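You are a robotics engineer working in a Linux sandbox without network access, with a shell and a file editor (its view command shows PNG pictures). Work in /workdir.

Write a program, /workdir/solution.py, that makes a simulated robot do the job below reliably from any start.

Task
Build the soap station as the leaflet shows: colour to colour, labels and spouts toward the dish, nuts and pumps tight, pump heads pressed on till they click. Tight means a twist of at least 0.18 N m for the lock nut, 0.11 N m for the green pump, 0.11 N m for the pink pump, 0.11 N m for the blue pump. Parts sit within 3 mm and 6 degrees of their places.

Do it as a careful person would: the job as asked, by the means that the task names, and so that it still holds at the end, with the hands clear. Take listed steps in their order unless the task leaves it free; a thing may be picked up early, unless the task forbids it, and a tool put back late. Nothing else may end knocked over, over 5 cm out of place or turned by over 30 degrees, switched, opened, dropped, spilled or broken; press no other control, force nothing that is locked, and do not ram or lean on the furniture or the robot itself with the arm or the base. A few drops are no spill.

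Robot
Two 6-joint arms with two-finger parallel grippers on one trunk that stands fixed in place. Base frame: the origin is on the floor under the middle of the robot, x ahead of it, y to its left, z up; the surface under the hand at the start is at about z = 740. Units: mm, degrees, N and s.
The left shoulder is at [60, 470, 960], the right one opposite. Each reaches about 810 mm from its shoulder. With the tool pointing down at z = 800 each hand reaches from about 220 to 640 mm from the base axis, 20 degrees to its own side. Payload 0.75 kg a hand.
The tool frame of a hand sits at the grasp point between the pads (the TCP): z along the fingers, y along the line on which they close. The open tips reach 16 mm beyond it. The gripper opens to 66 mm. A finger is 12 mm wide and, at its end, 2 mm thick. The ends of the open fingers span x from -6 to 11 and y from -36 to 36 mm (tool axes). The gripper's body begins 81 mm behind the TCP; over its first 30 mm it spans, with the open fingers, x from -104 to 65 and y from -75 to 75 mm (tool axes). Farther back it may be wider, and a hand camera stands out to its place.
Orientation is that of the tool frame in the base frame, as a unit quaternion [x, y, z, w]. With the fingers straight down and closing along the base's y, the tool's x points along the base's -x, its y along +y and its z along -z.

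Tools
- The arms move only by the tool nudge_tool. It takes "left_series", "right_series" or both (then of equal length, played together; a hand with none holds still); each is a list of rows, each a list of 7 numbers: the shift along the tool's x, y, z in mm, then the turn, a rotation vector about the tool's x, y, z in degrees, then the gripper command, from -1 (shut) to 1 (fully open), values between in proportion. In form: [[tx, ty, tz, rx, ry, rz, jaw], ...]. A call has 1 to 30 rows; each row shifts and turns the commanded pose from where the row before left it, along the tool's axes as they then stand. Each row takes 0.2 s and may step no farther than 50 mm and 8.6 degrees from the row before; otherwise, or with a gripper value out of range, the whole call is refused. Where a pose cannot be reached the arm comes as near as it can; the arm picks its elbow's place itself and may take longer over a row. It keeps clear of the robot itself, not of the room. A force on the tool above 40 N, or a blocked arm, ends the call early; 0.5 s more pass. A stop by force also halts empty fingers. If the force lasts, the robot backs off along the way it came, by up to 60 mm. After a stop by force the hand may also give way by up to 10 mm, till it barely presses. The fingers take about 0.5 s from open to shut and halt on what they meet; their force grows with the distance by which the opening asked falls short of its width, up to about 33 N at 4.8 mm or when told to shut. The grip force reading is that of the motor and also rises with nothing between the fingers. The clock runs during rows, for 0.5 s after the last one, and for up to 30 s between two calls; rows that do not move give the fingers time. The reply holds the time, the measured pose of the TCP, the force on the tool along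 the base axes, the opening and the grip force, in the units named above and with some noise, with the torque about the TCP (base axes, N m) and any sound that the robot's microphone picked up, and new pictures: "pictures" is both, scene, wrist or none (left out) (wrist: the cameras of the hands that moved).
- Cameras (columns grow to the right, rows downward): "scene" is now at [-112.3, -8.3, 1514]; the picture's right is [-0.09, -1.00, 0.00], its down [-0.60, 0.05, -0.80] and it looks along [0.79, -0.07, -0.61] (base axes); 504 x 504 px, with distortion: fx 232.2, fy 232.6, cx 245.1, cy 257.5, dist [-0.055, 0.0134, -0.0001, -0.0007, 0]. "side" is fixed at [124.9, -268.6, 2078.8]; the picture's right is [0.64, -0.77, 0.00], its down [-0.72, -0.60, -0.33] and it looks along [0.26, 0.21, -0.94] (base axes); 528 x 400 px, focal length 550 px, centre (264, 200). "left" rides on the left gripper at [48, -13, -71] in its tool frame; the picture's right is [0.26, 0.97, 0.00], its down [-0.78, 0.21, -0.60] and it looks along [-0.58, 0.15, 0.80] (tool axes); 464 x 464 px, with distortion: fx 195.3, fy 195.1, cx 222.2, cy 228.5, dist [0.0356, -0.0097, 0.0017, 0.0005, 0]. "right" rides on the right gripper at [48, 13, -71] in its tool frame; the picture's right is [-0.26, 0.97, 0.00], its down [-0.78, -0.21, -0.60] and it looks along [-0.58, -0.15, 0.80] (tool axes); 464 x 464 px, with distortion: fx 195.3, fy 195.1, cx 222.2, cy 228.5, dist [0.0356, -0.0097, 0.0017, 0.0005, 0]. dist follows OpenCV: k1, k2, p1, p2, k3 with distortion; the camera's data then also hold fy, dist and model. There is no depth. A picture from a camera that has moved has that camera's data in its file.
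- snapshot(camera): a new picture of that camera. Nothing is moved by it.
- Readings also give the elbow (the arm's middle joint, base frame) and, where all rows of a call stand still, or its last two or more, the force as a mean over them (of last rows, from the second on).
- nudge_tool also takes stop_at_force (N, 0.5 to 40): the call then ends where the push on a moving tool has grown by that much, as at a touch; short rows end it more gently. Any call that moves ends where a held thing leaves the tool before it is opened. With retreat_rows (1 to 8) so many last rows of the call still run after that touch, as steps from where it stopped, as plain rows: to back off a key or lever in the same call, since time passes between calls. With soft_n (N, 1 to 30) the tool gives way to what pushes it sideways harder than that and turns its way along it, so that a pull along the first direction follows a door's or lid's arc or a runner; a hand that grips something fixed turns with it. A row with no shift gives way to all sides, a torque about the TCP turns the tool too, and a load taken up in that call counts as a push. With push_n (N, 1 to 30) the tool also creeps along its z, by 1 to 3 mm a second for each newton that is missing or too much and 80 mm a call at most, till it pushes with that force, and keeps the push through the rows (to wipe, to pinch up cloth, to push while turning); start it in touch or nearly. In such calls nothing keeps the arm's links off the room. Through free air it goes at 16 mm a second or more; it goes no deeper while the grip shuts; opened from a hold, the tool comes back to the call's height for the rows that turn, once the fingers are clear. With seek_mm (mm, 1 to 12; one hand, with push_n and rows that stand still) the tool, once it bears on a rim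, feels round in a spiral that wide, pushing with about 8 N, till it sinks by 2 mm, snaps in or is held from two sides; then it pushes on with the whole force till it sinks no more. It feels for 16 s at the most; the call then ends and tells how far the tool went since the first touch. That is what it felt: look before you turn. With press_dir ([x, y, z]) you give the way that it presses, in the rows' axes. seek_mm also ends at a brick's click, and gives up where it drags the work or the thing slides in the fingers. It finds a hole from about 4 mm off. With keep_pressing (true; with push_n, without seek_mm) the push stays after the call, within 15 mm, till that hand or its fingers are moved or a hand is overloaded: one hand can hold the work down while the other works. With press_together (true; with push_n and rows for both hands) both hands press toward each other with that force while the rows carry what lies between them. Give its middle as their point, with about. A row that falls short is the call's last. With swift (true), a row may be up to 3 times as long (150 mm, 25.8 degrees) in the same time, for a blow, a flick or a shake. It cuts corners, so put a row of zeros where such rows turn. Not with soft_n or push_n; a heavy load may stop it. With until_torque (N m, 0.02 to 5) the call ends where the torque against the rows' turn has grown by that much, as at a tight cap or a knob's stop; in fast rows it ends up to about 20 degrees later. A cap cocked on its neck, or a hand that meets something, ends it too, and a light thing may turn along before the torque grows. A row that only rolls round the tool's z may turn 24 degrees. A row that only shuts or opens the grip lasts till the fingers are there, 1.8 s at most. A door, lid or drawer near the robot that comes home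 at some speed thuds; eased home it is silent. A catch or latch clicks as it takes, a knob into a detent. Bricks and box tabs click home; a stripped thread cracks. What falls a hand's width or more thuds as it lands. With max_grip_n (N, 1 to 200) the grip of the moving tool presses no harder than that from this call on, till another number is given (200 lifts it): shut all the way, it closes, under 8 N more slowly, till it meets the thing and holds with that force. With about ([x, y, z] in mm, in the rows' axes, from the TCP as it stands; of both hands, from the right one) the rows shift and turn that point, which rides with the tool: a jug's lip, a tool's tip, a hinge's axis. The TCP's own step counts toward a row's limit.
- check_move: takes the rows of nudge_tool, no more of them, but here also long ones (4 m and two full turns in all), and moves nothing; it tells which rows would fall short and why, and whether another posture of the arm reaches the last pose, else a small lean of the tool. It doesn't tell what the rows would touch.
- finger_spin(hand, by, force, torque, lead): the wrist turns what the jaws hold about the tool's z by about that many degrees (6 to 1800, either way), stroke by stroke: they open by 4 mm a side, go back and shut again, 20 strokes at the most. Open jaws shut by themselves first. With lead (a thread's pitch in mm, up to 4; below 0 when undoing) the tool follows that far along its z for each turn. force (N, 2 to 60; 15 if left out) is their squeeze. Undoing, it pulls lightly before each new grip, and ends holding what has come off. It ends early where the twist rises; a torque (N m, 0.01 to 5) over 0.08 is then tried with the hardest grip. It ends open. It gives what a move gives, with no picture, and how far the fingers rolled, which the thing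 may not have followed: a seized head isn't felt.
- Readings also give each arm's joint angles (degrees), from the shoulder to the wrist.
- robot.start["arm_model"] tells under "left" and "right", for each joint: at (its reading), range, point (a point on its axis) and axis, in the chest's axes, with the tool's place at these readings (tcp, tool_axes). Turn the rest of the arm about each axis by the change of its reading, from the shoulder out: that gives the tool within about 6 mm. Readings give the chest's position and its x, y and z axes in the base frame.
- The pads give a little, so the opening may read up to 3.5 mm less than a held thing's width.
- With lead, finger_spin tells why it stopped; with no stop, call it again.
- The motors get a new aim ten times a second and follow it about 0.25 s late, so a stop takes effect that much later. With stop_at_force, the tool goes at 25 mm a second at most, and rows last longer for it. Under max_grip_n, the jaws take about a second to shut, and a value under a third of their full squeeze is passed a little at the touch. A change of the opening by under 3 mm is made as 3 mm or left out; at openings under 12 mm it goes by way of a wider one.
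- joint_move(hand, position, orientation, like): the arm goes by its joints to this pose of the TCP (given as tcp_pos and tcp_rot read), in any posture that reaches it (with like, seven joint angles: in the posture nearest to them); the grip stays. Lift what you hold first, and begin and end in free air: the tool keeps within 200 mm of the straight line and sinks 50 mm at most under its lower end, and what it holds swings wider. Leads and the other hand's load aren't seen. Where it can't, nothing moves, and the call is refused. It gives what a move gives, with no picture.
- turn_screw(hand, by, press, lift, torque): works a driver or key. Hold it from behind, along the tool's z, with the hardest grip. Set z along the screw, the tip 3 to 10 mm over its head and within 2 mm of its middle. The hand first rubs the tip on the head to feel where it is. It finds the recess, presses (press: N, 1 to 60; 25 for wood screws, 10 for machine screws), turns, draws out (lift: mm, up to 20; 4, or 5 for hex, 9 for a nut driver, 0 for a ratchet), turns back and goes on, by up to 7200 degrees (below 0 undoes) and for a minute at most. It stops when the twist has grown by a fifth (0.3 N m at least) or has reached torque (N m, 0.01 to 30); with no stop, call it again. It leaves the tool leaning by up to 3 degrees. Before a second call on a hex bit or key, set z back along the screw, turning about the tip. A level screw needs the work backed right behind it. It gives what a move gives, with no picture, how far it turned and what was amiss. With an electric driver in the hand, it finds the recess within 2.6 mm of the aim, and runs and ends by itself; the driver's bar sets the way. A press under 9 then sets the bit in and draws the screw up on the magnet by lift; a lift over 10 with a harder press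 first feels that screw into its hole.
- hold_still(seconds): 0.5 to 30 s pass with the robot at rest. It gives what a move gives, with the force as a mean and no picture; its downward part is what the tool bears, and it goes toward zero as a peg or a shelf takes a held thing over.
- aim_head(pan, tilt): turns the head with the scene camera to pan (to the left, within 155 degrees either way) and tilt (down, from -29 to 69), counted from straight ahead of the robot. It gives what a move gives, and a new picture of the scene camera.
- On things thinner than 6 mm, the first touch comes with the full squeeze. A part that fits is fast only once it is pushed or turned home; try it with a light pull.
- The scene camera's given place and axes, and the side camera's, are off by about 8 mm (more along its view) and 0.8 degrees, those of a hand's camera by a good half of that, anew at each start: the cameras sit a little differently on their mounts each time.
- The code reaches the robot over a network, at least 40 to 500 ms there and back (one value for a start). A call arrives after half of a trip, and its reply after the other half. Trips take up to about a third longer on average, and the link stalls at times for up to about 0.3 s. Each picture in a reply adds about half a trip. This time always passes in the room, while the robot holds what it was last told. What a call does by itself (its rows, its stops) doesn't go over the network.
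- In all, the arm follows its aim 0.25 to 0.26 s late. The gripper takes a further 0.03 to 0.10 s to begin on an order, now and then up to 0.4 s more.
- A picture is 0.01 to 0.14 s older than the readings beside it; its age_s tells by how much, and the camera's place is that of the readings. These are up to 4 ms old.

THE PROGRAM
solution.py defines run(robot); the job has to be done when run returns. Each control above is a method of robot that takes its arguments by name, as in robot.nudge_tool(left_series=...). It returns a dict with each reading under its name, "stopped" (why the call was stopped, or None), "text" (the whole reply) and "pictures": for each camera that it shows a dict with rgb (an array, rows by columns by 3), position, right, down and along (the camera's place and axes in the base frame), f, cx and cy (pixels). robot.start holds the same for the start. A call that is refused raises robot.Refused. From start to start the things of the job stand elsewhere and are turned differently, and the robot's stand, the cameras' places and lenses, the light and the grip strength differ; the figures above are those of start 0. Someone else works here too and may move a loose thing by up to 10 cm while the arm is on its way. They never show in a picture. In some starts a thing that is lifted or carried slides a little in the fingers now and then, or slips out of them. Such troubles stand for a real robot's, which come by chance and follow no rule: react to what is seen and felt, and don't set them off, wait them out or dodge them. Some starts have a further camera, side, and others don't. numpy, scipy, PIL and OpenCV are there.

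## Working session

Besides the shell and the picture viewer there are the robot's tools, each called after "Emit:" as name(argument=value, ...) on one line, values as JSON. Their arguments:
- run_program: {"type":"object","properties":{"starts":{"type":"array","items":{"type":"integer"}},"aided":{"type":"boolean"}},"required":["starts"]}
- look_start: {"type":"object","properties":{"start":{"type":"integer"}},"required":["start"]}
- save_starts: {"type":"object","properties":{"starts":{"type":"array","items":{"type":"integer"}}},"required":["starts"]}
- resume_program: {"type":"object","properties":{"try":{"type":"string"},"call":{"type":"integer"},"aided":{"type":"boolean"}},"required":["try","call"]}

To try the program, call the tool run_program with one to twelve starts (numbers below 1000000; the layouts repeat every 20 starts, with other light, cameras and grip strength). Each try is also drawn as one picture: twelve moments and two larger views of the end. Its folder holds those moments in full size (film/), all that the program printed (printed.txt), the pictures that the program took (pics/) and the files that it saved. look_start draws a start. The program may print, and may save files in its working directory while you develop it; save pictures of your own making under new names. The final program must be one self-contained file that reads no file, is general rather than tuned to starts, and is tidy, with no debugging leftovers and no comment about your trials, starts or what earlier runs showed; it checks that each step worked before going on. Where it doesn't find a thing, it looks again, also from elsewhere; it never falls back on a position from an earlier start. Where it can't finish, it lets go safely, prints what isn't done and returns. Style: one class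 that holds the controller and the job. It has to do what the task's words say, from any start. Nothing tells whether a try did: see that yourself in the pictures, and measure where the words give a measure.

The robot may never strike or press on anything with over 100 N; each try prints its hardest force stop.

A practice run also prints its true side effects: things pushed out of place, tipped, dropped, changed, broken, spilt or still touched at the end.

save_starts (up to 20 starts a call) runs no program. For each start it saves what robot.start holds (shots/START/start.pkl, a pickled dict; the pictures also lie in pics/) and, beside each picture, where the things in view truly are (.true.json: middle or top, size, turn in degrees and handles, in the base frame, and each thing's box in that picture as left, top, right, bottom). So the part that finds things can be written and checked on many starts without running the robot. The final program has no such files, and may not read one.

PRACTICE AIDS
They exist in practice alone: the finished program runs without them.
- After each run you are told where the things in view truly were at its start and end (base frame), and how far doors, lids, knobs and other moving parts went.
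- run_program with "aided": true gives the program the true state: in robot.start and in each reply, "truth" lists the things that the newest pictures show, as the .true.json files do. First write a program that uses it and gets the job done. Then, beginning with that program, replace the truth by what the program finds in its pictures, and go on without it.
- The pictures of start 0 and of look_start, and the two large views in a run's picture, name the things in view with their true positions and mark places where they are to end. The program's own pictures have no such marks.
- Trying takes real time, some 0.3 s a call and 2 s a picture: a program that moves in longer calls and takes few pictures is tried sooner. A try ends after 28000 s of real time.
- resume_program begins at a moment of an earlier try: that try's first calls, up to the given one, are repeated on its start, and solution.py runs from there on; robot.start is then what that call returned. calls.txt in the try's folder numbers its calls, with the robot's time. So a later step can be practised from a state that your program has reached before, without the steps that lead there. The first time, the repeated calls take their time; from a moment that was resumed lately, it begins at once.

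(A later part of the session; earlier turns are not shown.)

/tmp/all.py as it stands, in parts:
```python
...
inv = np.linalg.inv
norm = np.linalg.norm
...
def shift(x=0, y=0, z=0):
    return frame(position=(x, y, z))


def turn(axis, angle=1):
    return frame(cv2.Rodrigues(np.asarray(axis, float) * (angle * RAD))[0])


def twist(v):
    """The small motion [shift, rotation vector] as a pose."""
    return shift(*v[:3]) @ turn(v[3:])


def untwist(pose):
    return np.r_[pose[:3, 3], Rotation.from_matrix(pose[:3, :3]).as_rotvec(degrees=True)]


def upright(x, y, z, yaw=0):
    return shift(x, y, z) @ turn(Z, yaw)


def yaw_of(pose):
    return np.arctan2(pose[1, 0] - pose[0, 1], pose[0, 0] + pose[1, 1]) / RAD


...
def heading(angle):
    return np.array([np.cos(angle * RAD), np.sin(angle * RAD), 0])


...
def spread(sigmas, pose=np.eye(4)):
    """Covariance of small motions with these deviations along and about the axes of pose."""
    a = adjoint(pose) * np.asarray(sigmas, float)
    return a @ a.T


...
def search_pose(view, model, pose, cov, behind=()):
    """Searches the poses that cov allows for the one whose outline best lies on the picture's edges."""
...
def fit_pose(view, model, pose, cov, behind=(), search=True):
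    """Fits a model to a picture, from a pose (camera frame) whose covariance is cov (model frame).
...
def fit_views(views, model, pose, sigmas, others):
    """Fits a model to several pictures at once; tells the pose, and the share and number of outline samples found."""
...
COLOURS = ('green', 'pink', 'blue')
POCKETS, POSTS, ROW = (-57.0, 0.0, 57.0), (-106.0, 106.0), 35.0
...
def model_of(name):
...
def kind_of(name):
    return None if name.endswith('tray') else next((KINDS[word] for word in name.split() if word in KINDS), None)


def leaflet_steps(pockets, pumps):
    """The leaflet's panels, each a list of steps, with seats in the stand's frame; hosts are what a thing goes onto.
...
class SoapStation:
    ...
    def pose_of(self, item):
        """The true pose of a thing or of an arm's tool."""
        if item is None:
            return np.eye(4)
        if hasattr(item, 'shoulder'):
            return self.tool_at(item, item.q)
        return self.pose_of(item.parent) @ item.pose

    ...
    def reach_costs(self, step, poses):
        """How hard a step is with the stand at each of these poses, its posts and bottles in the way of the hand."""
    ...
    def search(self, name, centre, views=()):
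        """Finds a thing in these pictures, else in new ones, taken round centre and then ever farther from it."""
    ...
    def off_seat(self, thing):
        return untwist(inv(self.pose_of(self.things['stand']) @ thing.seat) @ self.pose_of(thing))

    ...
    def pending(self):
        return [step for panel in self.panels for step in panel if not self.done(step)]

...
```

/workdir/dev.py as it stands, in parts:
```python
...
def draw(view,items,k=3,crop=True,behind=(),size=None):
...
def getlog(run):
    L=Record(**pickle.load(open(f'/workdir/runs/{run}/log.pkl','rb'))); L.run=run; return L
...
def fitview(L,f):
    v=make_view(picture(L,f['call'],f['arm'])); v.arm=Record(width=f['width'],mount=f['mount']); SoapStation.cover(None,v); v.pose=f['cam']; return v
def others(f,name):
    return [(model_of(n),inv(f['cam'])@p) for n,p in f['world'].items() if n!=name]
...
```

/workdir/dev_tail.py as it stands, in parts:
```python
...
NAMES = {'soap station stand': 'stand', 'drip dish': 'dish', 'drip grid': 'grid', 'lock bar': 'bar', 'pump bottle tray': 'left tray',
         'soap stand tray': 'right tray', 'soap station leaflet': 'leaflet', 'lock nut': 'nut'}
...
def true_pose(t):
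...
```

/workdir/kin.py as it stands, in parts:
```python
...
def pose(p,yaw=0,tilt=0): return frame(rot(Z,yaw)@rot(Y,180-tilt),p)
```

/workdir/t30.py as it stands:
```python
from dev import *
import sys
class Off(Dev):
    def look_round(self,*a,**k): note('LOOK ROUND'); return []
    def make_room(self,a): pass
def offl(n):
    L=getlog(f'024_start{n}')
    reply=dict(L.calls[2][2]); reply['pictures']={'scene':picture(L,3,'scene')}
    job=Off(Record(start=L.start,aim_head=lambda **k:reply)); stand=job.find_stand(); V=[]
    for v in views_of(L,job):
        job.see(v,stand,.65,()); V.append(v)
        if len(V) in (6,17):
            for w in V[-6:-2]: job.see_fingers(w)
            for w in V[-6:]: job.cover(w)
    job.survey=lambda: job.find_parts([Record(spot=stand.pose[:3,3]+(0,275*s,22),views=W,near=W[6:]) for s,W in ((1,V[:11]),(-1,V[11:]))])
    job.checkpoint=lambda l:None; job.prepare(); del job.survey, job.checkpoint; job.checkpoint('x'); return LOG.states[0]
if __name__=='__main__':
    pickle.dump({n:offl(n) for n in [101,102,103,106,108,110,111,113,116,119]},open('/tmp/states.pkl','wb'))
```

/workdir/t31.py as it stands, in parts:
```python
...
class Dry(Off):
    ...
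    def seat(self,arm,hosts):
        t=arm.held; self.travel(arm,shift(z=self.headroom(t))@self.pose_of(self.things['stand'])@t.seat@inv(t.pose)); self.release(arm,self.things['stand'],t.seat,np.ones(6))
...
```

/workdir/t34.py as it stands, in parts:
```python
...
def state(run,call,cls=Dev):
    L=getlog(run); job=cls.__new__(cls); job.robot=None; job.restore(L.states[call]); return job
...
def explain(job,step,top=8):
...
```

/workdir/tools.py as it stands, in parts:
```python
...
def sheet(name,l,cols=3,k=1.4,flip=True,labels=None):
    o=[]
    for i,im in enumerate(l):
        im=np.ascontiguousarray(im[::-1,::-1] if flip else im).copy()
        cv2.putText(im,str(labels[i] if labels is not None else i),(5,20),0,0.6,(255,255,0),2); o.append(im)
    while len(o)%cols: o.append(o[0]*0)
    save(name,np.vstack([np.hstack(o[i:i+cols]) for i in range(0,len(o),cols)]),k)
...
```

```bash
cd /workdir && cat > q2.py <<'E'
from t34 import *
job=state('026_start148',126); st=job.pending()[0]; print(st.name,untwist(job.things['stand'].pose), untwist(job.pose_of(job.things['dish'])), job.off_seat(job.things['dish']))
explain(job,st)
print(job.reach_costs(st,np.array([job.things['stand'].pose, upright(542.5,18.4,740,0)])))
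k=np.argsort(st.costs)[:8]
for i in k: print(untwist(job.places[i])[[0,1,5]],st.costs[i])
job.things['dish'].pose=job.things['dish'].seat.copy()
explain(job,st)
E
python q2.py; cat t31.py
```

```text
grid [537.78  15.67 740.11   0.     0.05  -0.85] [537.44 -19.09 754.21  -4.77  -0.34  -0.76] [ 0.17 -0.75  2.1  -4.77 -0.43  0.09]
right 30 [-35.   0.] [0.7 0.6] [] ['palm-stand -5.6', 'way-stand 1.9', 'fingers-dish 0.1']
right 40 [-6.  0.] [1.5 1. ] [] ['palm-stand 4.0', 'fingers-dish 0.2']
right -40 [-6.  0.] [1.4 1.1] [] ['palm-stand 3.3', 'way-stand 4.7', 'fingers-dish 0.1']
right -30 [-35.   0.] [0.8 0.7] [] ['palm-stand -8.1', 'way-stand -0.6', 'fingers-dish 0.0']
right 30 [-5.  0.] [0.7 2.6] [] ['fingers-dish 0.2']
right -40 [-36.   0.] [1.5 0.8] [] ['palm-stand -12.8', 'way-stand -12.8', 'fingers-dish 0.2']
right 40 [-36.   0.] [1.6 0.8] [] ['palm-stand -12.8', 'way-stand -11.3', 'fingers-dish 0.2']
right -30 [-5.  0.] [0.8 2.8] [] ['fingers-dish 0.2']
[4.63 4.83]
[542.55  18.38   0.  ] 4.85618072161895
[487.55  81.38 -90.  ] 4.919547402756462
[542.55  27.38   0.  ] 5.584188221256196
[487.55  90.38 -90.  ] 5.647423629706161
[559.55  18.38   0.  ] 6.120291011327266
[504.55  81.38 -90.  ] 6.6151661083208815
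[ 516.4    90.38 -105.  ] 6.784266391403879
[542.55  36.38   0.  ] 6.85808595471469
right 30 [-35.   0.] [0.7 0.6] [] ['palm-stand -5.6', 'way-stand 1.9', 'fingers-dish 0.7']
right 40 [-6.  0.] [1.5 1. ] [] ['palm-stand 4.0', 'fingers-dish 0.9']
right -40 [-6.  0.] [1.4 1.1] [] ['palm-stand 3.3', 'way-stand 4.7', 'fingers-dish 0.4']
right -30 [-35.   0.] [0.8 0.7] [] ['palm-stand -8.1', 'way-stand -0.6', 'fingers-dish 0.3']
right 30 [-5.  0.] [0.7 2.6] [] ['fingers-dish 1.2']
right -40 [-36.   0.] [1.5 0.8] [] ['palm-stand -12.8', 'way-stand -12.8', 'fingers-dish 0.7']
right 40 [-36.   0.] [1.6 0.8] [] ['palm-stand -12.8', 'way-stand -11.3', 'fingers-dish 1.7']
right -30 [-5.  0.] [0.8 2.8] [] ['fingers-dish 0.9']
from t30 import *
ST=pickle.load(open('/tmp/states.pkl','rb'))
class Dry(Off):
    """teleports things instead of moving"""
    def shift_stand(self,goal):
        st=self.things["stand"]; laden=any(t.name.endswith("bottle") for t in self.on_stand()); legs=[]
        for _ in range(5):
            w=self.plan_shift(goal,laden); st.pose=w.route[-1]; legs.append("%s%d/%d:%d"%(w.arm.name[0],w.grip.tilt,w.grip.width,len(w.route)))
            if w.whole: break
        note("drag","LADEN"*laden,self.pending()[0].name,untwist(goal)[[0,1,5]].round(),*legs)
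    def fetch(self,thing,way):
        arm=way.arm; arm.q=self.joints_for(arm,self.pose_of(thing)@way.grip.pose); arm.width=way.grip.width
        note('   tool q',arm.q[2:].round(0),*(self.joints_for(arm,shift(z=z)@way.goal@way.grip.pose)[2:].round(0) for z in (0,self.headroom(thing))))
        self.assume(thing,arm,inv(way.grip.pose),np.ones(6)); arm.held=thing; self.lift(arm); return arm
    def slide(self,arm,goal,*a,**k): arm.q=self.joints_for(arm,goal)
    def follow(self,arm,path,*a,**k): arm.q=path[-1]
    def see(self,*a): pass
    def inspect(self,*a): pass
    def lower(self,*a): pass
    def release(self,arm,parent,pose,sig): self.assume(arm.held,parent,pose,sig); arm.held=None
    def seat(self,arm,hosts):
        t=arm.held; self.travel(arm,shift(z=self.headroom(t))@self.pose_of(self.things['stand'])@t.seat@inv(t.pose)); self.release(arm,self.things['stand'],t.seat,np.ones(6))
    def screw(self,t):
        t.twist=1; arm,tool=self.access(place(self.pose_of(self.things['stand']),(*t.seat[:2,3],BAR_TOP)),'screw'); q=self.joints_for(arm,shift(*place(self.pose_of(self.things['stand']),(*t.seat[:2,3],BAR_TOP)))@tool)
        if q[2]<33: note('screw',t.name,q.round(),round(angle_between(tool[:3,2],-Z),1))
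    def press(self,t): t.clicked=True
for n in map(int,sys.argv[1:]):
    job=Dry.__new__(Dry); job.robot=None; job.restore(ST[n]); LOG.lines=[]; t0=time.process_time()
    for k in range(30):
        if not job.pending(): break
        job.pending()[0].tries+=1
        try: job.advance()
        except Trouble as e: note('TROUBLE',e); break
    print(n,'cpu %.0f'%(time.process_time()-t0),'left',len(job.pending()))
    L=[l[11:] for l in LOG.lines]
    for i,l in enumerate(L):
        if l.startswith('   tool'): continue
        if l.startswith('plan') and float(l.split()[-3])<4 and not (i+2<len(L) and L[i+2].startswith('lift')): continue
        print('  ',l[:110], L[i+1] if l.startswith(('plan','relay')) else '')
```

```bash
cd /workdir && cat > q3.py <<'E'
from dev import *
import sys,re
def cases(run):
    L=getlog(run)
    for l in L.lines:
        w=l.split()
        if len(w)>3 and w[2] in('review','confirm'):
            name=' '.join(w[3:5]) if w[3] in COLOURS or w[3]=='nut' else w[3]; c=int(w[0])
            if w[2]=='confirm': continue
            V=[]
            for k in range(c,c-8,-1):
                F=[f for f in L.fits if f['call']==k]
                S=[f for f in F if f['name']=='stand']
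                if S and any(f['name']==name for f in F) and len(V)<3:
                    v=fitview(L,S[0]); v.pose=inv(S[0]['pose']); V.append(v); 
                    if len(V)==1: world=F[-1]['world']; T=L.calls[k-1][2]['truth']
            st=next(true_pose(t) for t in T if NAMES.get(t['name'])=='stand')
            back=inv(world['stand']); est=back@world[name]
            tr=min((inv(st)@true_pose(t) for t in T if NAMES.get(t['name'])==name.rstrip(' 12')),key=lambda p:norm(p[:2,3]-est[:2,3]),default=None)
            yield c,name,V,{n:back@p for n,p in world.items()},tr
def examine(name,views,world,seat):
    model=model_of(name); others=[(model_of(n),p) for n,p in world.items() if n!=name]
    home=fit_views(views,model,seat,(1,1,2 if kind_of(name).rest else .5,.3,.3,1.5),others)
    wide=spread((5,5,4,4,4,4))
    seeds=[v.pose@search_pose(v,model,inv(v.pose)@seat,wide,[(m,inv(v.pose)@at) for m,at in others]) for v in views]
    rival=max((fit_views(views,model,s,(2,2,3,4,4,3),others) for s in seeds),key=lambda f:f.share)
    return home,rival
def seat_of(name,est):
    for p in leaflet_steps(dict(zip(COLOURS,POCKETS)),COLOURS):
        for s in p:
            if s.name==name: return s.seat@turn(Z,yaw_of(est) if model_of(name).period==0 else round(yaw_of(est)/180)*180)
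if __name__=='__main__':
  for run in sys.argv[1:]:
    for c,name,V,world,tr in cases(run):
        seat=seat_of(name,world[name]); t0=time.process_time()
        h,r=examine(name,V,world,seat)
        s='%s %d %-12s home %.2f n%d %s rival %.2f %s true %s'%(run[-3:],c,name,h.share,h.count,untwist(inv(seat)@h.pose).round(1)[[0,1,2,5]],r.share,untwist(inv(seat)@r.pose).round(1),None if tr is None else untwist(inv(seat)@tr).round(1)[[0,1,2,5]])
        # negative: pretend the seat is elsewhere
        neg=[examine(name,V,world,seat@twist(np.array(d,float))) for d in ((0,5,-5,0,0,0),(4,0,-3,0,2,0))]
        print(s,'| off-seat',*('%.2f/%.2f'%(a.share,b.share) for a,b in neg))
E
time python q3.py 026_start140 026_start144 026_start148 026_start150 026_start153 026_start157 2>&1 | sed 's/  */ /g'
```

```text
140 106 dish home 0.88 n230 [0.3 0.1 0.5 0.2] rival 0.88 [ 0.3 -0.2 2.4 0.3 -0.2 0.2] true [ 0.6 -0. 0. 180. ] | off-seat 0.66/0.88 0.68/0.88
140 228 grid home 0.81 n283 [-1.2 0.1 0.1 0.2] rival 0.81 [-1.4 0.5 0.3 1.4 -0.5 0.2] true [ -1.4 -0. 0. -180. ] | off-seat 0.50/0.81 0.73/0.81
140 312 green bottle home 0.77 n145 [ 0.1 0.5 0.1 -0.3] rival 0.77 [-0.3 -0.8 -0.1 -0.7 0.2 0. ] true [0.4 1. 0. 0. ] | off-seat 0.24/0.78 0.16/0.78
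140 312 pink bottle home 0.78 n166 [-0.3 -0.3 -0. -0.7] rival 0.79 [-0.9 -0.8 -0.2 -0.4 0.2 -1.6] true [-0.6 -0. 0. -1. ] | off-seat 0.16/0.79 0.19/0.79
140 312 blue bottle home 0.79 n177 [-0.1 -0.1 0.1 0.3] rival 0.78 [-0.6 -0.8 0.4 -0.4 0.1 0.6] true [-0.6 -0. 0. 1. ] | off-seat 0.27/0.78 0.27/0.77
140 376 bar home 0.81 n515 [ 0.7 0.7 0.4 -0.1] rival 0.82 [ 0.8 0.7 0.7 -0.4 0. -0.1] true [ 0.6 1. 0. -180. ] | off-seat 0.26/0.82 0.69/0.82
140 555 nut 1 home 0.80 n137 [-0. 0.5 0.8 0. ] rival 0.85 [ 0.7 -0.2 0.8 -5.4 -4.2 -0.3] true [ 0.4 0.4 0. -159.7] | off-seat 0.17/0.85 0.28/0.85
140 555 nut 2 home 0.75 n91 [ 0.1 -0.1 0.1 -0.1] rival 0.76 [ 0.5 -0.4 -0.1 -0.5 -1.4 -2.1] true [ 0.6 -0.9 0. -102.1] | off-seat 0.25/0.76 0.27/0.61
140 741 green pump home 0.82 n172 [-0.3 0. 0.2 -0. ] rival 0.82 [-0.6 -0.1 0.3 -0.4 1. 1. ] true [ -0.9 0.3 0. -91.1] | off-seat 0.39/0.83 0.58/0.81
140 741 pink pump home 0.79 n218 [ 0.5 0.5 0.1 -0. ] rival 0.80 [ 0.6 0.4 0.1 -0.5 -0. -0.7] true [ -0.2 0. 0. -91. ] | off-seat 0.47/0.80 0.45/0.80
140 741 blue pump home 0.82 n224 [0.4 0.3 0.2 0.1] rival 0.82 [ 0.5 0.3 0.2 -0.1 -0.2 1. ] true [ -0.2 0.1 0. -93. ] | off-seat 0.47/0.81 0.66/0.82
148 126 dish home 0.75 n179 [ 0.3 0.5 0.2 -0. ] rival 0.90 [ 0.1 0.1 2.2 -3.1 -0.2 0.1] true [0.6 0. 0. 0. ] | off-seat 0.53/0.90 0.62/0.90
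150 56 dish home 0.91 n225 [ 0.4 -0.2 0.3 -0.2] rival 0.91 [ 0.6 0. 1.2 0.2 0.1 -0.2] true [ 0.4 -0.4 0. 0. ] | off-seat 0.48/0.91 0.79/0.91
153 95 dish home 0.91 n242 [ 0.1 -0.3 0.5 -0.1] rival 0.91 [ 0. -0. 2. 0.5 0. -0.1] true [ 1. -1. 0. 0.] | off-seat 0.53/0.52 0.76/0.91
153 117 grid home 0.76 n293 [-0.5 0.3 0.3 -0.1] rival 0.76 [-0.8 -0. 1.3 -1.3 0.6 -0.1] true [-1. 0. 0. 0.] | off-seat 0.67/0.76 0.65/0.76
153 213 green bottle home 0.65 n107 [-0.2 -0.2 0.2 -0.1] rival 0.66 [-0.6 -1. 0.7 -0.2 0.4 -0.5] true [0. 0. 0. 1.] | off-seat 0.39/0.63 0.18/0.66
153 213 pink bottle home 0.84 n173 [ 0.4 -0.1 0.1 0.2] rival 0.82 [ 0.2 -0.2 0.3 -0.1 0.4 0.4] true [ 1. 0. 0. -1.] | off-seat 0.49/0.83 0.17/0.82
153 213 blue bottle home 0.77 n157 [ 0.1 -0.1 -0.1 -0.1] rival 0.78 [ 1.5 0.9 -0.5 0.4 -0.4 -3.8] true [ 0. 0. 0. -2.] | off-seat 0.45/0.76 0.13/0.78
157 76 dish home 0.82 n212 [-0.6 0.6 0.6 0. ] rival 0.81 [-1.9 -0.6 4.7 0.1 0. 0.1] true [0. 1. 0. 0.] | off-seat 0.38/0.84 0.65/0.81
157 96 grid home 0.77 n277 [0.8 1.2 0.2 0. ] rival 0.82 [ 0.9 -0.1 0.4 -3.4 0.1 0.1] true [1. 2. 0. 0.] | off-seat 0.66/0.82 0.64/0.82
157 197 green bottle home 0.73 n127 [-0.1 -0.2 -0. 1.4] rival 0.75 [-0.2 -1.1 0.1 -0.8 0. 2.4] true [0. 0. 0. 1.] | off-seat 0.20/0.75 0.13/0.75
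157 197 pink bottle home 0.78 n177 [ 0.3 -0.4 0. -0.4] rival 0.79 [ 0.3 -0.9 0.1 -0.4 0.1 -0.4] true [1. 0. 0. 0.] | off-seat 0.12/0.79 0.37/0.79
157 197 blue bottle home 0.86 n199 [ 0.5 -0.2 0. -0.4] rival 0.85 [ 0.5 -0.2 0.1 0. -0.1 -0.6] true [1. 0. 0. 0.] | off-seat 0.30/0.86 0.24/0.85
157 222 bar home 0.83 n476 [0.9 0.4 0.3 0.1] rival 0.84 [ 1.1 0.4 0.7 0. -0. 0.1] true [1. 0. 0. 0.] | off-seat 0.48/0.83 0.60/0.83
157 414 nut 1 home 0.56 n61 [ 0.4 -0. 0. 0.3] rival 0.64 [-0.1 -0.5 0.3 -5.7 1.1 0.3] true [ -0.7 -0. 0. -23.6] | off-seat 0.26/0.64 0.29/0.71
157 414 nut 2 home 0.63 n127 [ 0.3 -0.1 0.6 0.1] rival 0.67 [ 1.5 -0.7 0.1 -1.1 -3.5 -0.1] true [ 0.3 0.3 0. -151.8] | off-seat 0.30/0.71 0.35/0.67
157 592 green pump home 0.83 n177 [0. 0.6 0.2 0. ] rival 0.84 [0. 0.9 0.2 0.2 0.1 1. ] true [ -0.3 0.3 0. -92. ] | off-seat 0.57/0.84 0.82/0.83
157 592 pink pump home 0.74 n187 [-0.1 0.2 0.3 0.1] rival 0.74 [-0. 0.1 0.5 -0.6 -0.3 0.6] true [ -0.1 0.4 0. -91. ] | off-seat 0.39/0.75 0.49/0.75
157 592 blue pump home 0.82 n193 [0.4 0.2 0.1 0.1] rival 0.82 [ 0.4 0.3 0. 0.6 0.4 -1.2] true [ 1.2 0. 0. -91.9] | off-seat 0.41/0.82 0.72/0.82
157 713 green head home 0.69 n197 [ 0.6 -0. 1.7 0.7] rival 0.64 [ 0.3 -0.1 1.7 -1.4 1.7 0.3] true [ 1.1 1.5 0. -1. ] | off-seat 0.30/0.65 0.68/0.64
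157 713 pink head home 0.73 n219 [ 0.3 -0.2 1.1 -0.7] rival 0.72 [ 0.8 -0.3 1.1 -1.4 -1.7 -0.2] true [ 0.1 0.5 0. -1. ] | off-seat 0.47/0.72 0.74/0.72
157 713 blue head home 0.69 n188 [ 0.3 -0.3 0.1 -2.4] rival 0.69 [ 0.4 -0.2 0.3 0.8 -0.7 -2.6] true [-0.1 0.4 0. -3. ] | off-seat 0.40/0.69 0.26/0.69
real	0m27.091s
user	0m31.642s
sys	0m0.372s
```

```bash
cd /workdir && cat > q4.py <<'E'
from q3 import *
ims=[]
for run,call in (('026_start148',126),('026_start157',76)):
  for c,name,V,world,tr in cases(run):
    if c==call:
        seat=seat_of(name,world[name]); h,r=examine(name,V,world,seat)
        for v in V:
            ims.append(draw(v,[(model_of(name),inv(v.pose)@h.pose)],4,True,[(model_of(n),inv(v.pose)@p) for n,p in world.items() if n!=name],480))
sheet('a',ims,3,1,True,list(range(6)))
E
python q4.py
```

```text
(no output)
```

View /workdir/v/a.png

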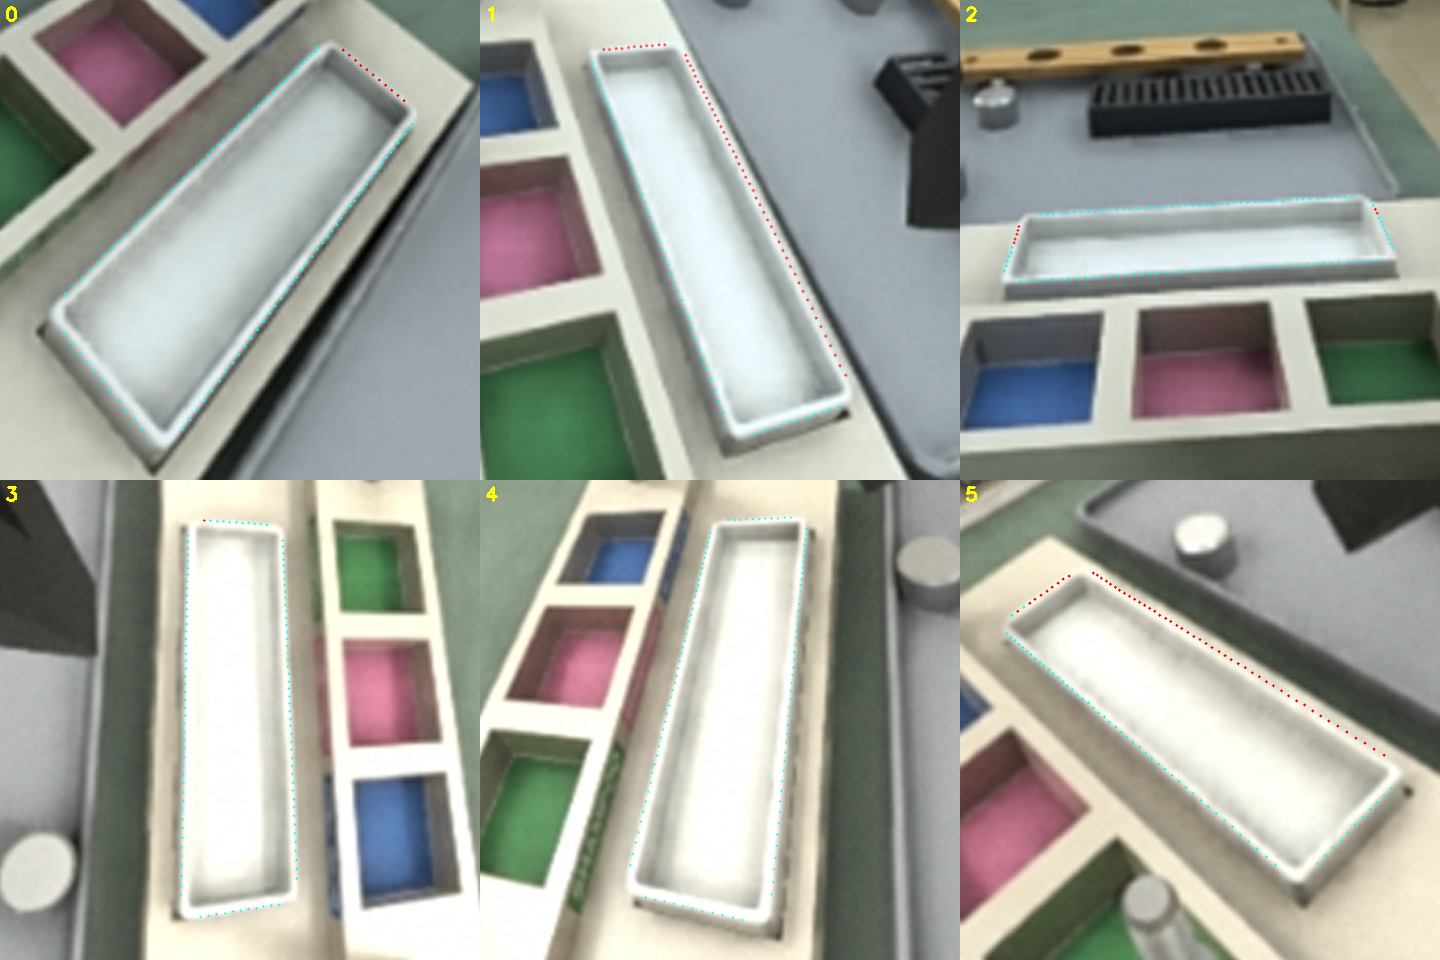

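```bash
cd /workdir && cat > q5.py <<'E'
from dev import *
import collections,re
S=collections.defaultdict(list)
for run in sorted(glob.glob('runs/02[56]*')):
    L=getlog(run[5:])
    for l in L.lines:
        m=re.search(r'locate (.*) share (\S+) n (\d+)',l)
        if m and int(l.split()[0])<32: S[m[1].split()[-1] if 'nut' not in m[1] else 'nut'].append(float(m[2]))
for k,v in S.items(): print(k,len(v),np.percentile(v,[0,10,50]))
# single-view shares of loose things while being grasped, true and displaced
P=collections.defaultdict(list); N=collections.defaultdict(list); rng=np.random.default_rng(0)
for run in ('026_start140','026_start157','026_start153','025_start128'):
    L=getlog(run)
    for l in L.lines:
        w=l.split()
        if len(w)>3 and w[2]=='gripped' and w[3]!='stand':
            name=' '.join(w[3:5]) if w[3] in COLOURS or w[3]=='nut' else w[3]; c=int(w[0]); key=name.split()[-1] if 'nut' not in name else 'nut'
            F={f['call']:f for f in L.fits if c-10<f['call']<c and f['name']==name}
            for f in F.values(): P[key].append(f['share'])
            for f in list(F.values())[:2]:
                v=fitview(L,f)
                for k in range(3):
                    d=heading(rng.uniform(0,360))*rng.uniform(22,70); pose=inv(f['cam'])@shift(*d)@f['cam']@f['pose']
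                    g=fit_pose(v,model_of(name),pose,spread((5,5,.7,.5,.5,4)),others(f,name))
                    if g.count>=14 and g.off<5: N[key].append(g.share)
for k in P: print(k,len(P[k]),'true',np.percentile(P[k],[0,10,50]),'false',len(N[k]),np.percentile(N[k] or [0],[50,90,100]))
E
python q5.py
```

```text
stand 15 [0.58 0.67 0.86]
leaflet 25 [0.48 0.54 0.7 ]
tray 40 [0.4  0.45 0.72]
bottle 30 [0.6  0.64 0.74]
head 30 [0.63 0.65 0.73]
pump 30 [0.54 0.66 0.81]
bar 10 [0.85 0.86 0.89]
dish 10 [0.96 0.96 0.97]
grid 11 [0.49 0.8  0.88]
nut 20 [0.68 0.72 0.79]
dish 15 true [0.73 0.79 1.  ] false 22 [0.77 0.99 1.  ]
grid 20 true [0.75 0.79 0.94] false 29 [0.35 0.81 0.98]
bottle 55 true [0.47 0.54 0.66] false 17 [0.18 0.45 0.76]
bar 10 true [1. 1. 1.] false 17 [0.25 0.86 0.87]
nut 14 true [0.63 0.7  0.84] false 14 [0.37 0.83 0.88]
pump 24 true [0.63 0.68 0.84] false 9 [0.14 0.16 0.17]
head 24 true [0.46 0.64 0.79] false 7 [0.26 0.8  0.82]
```

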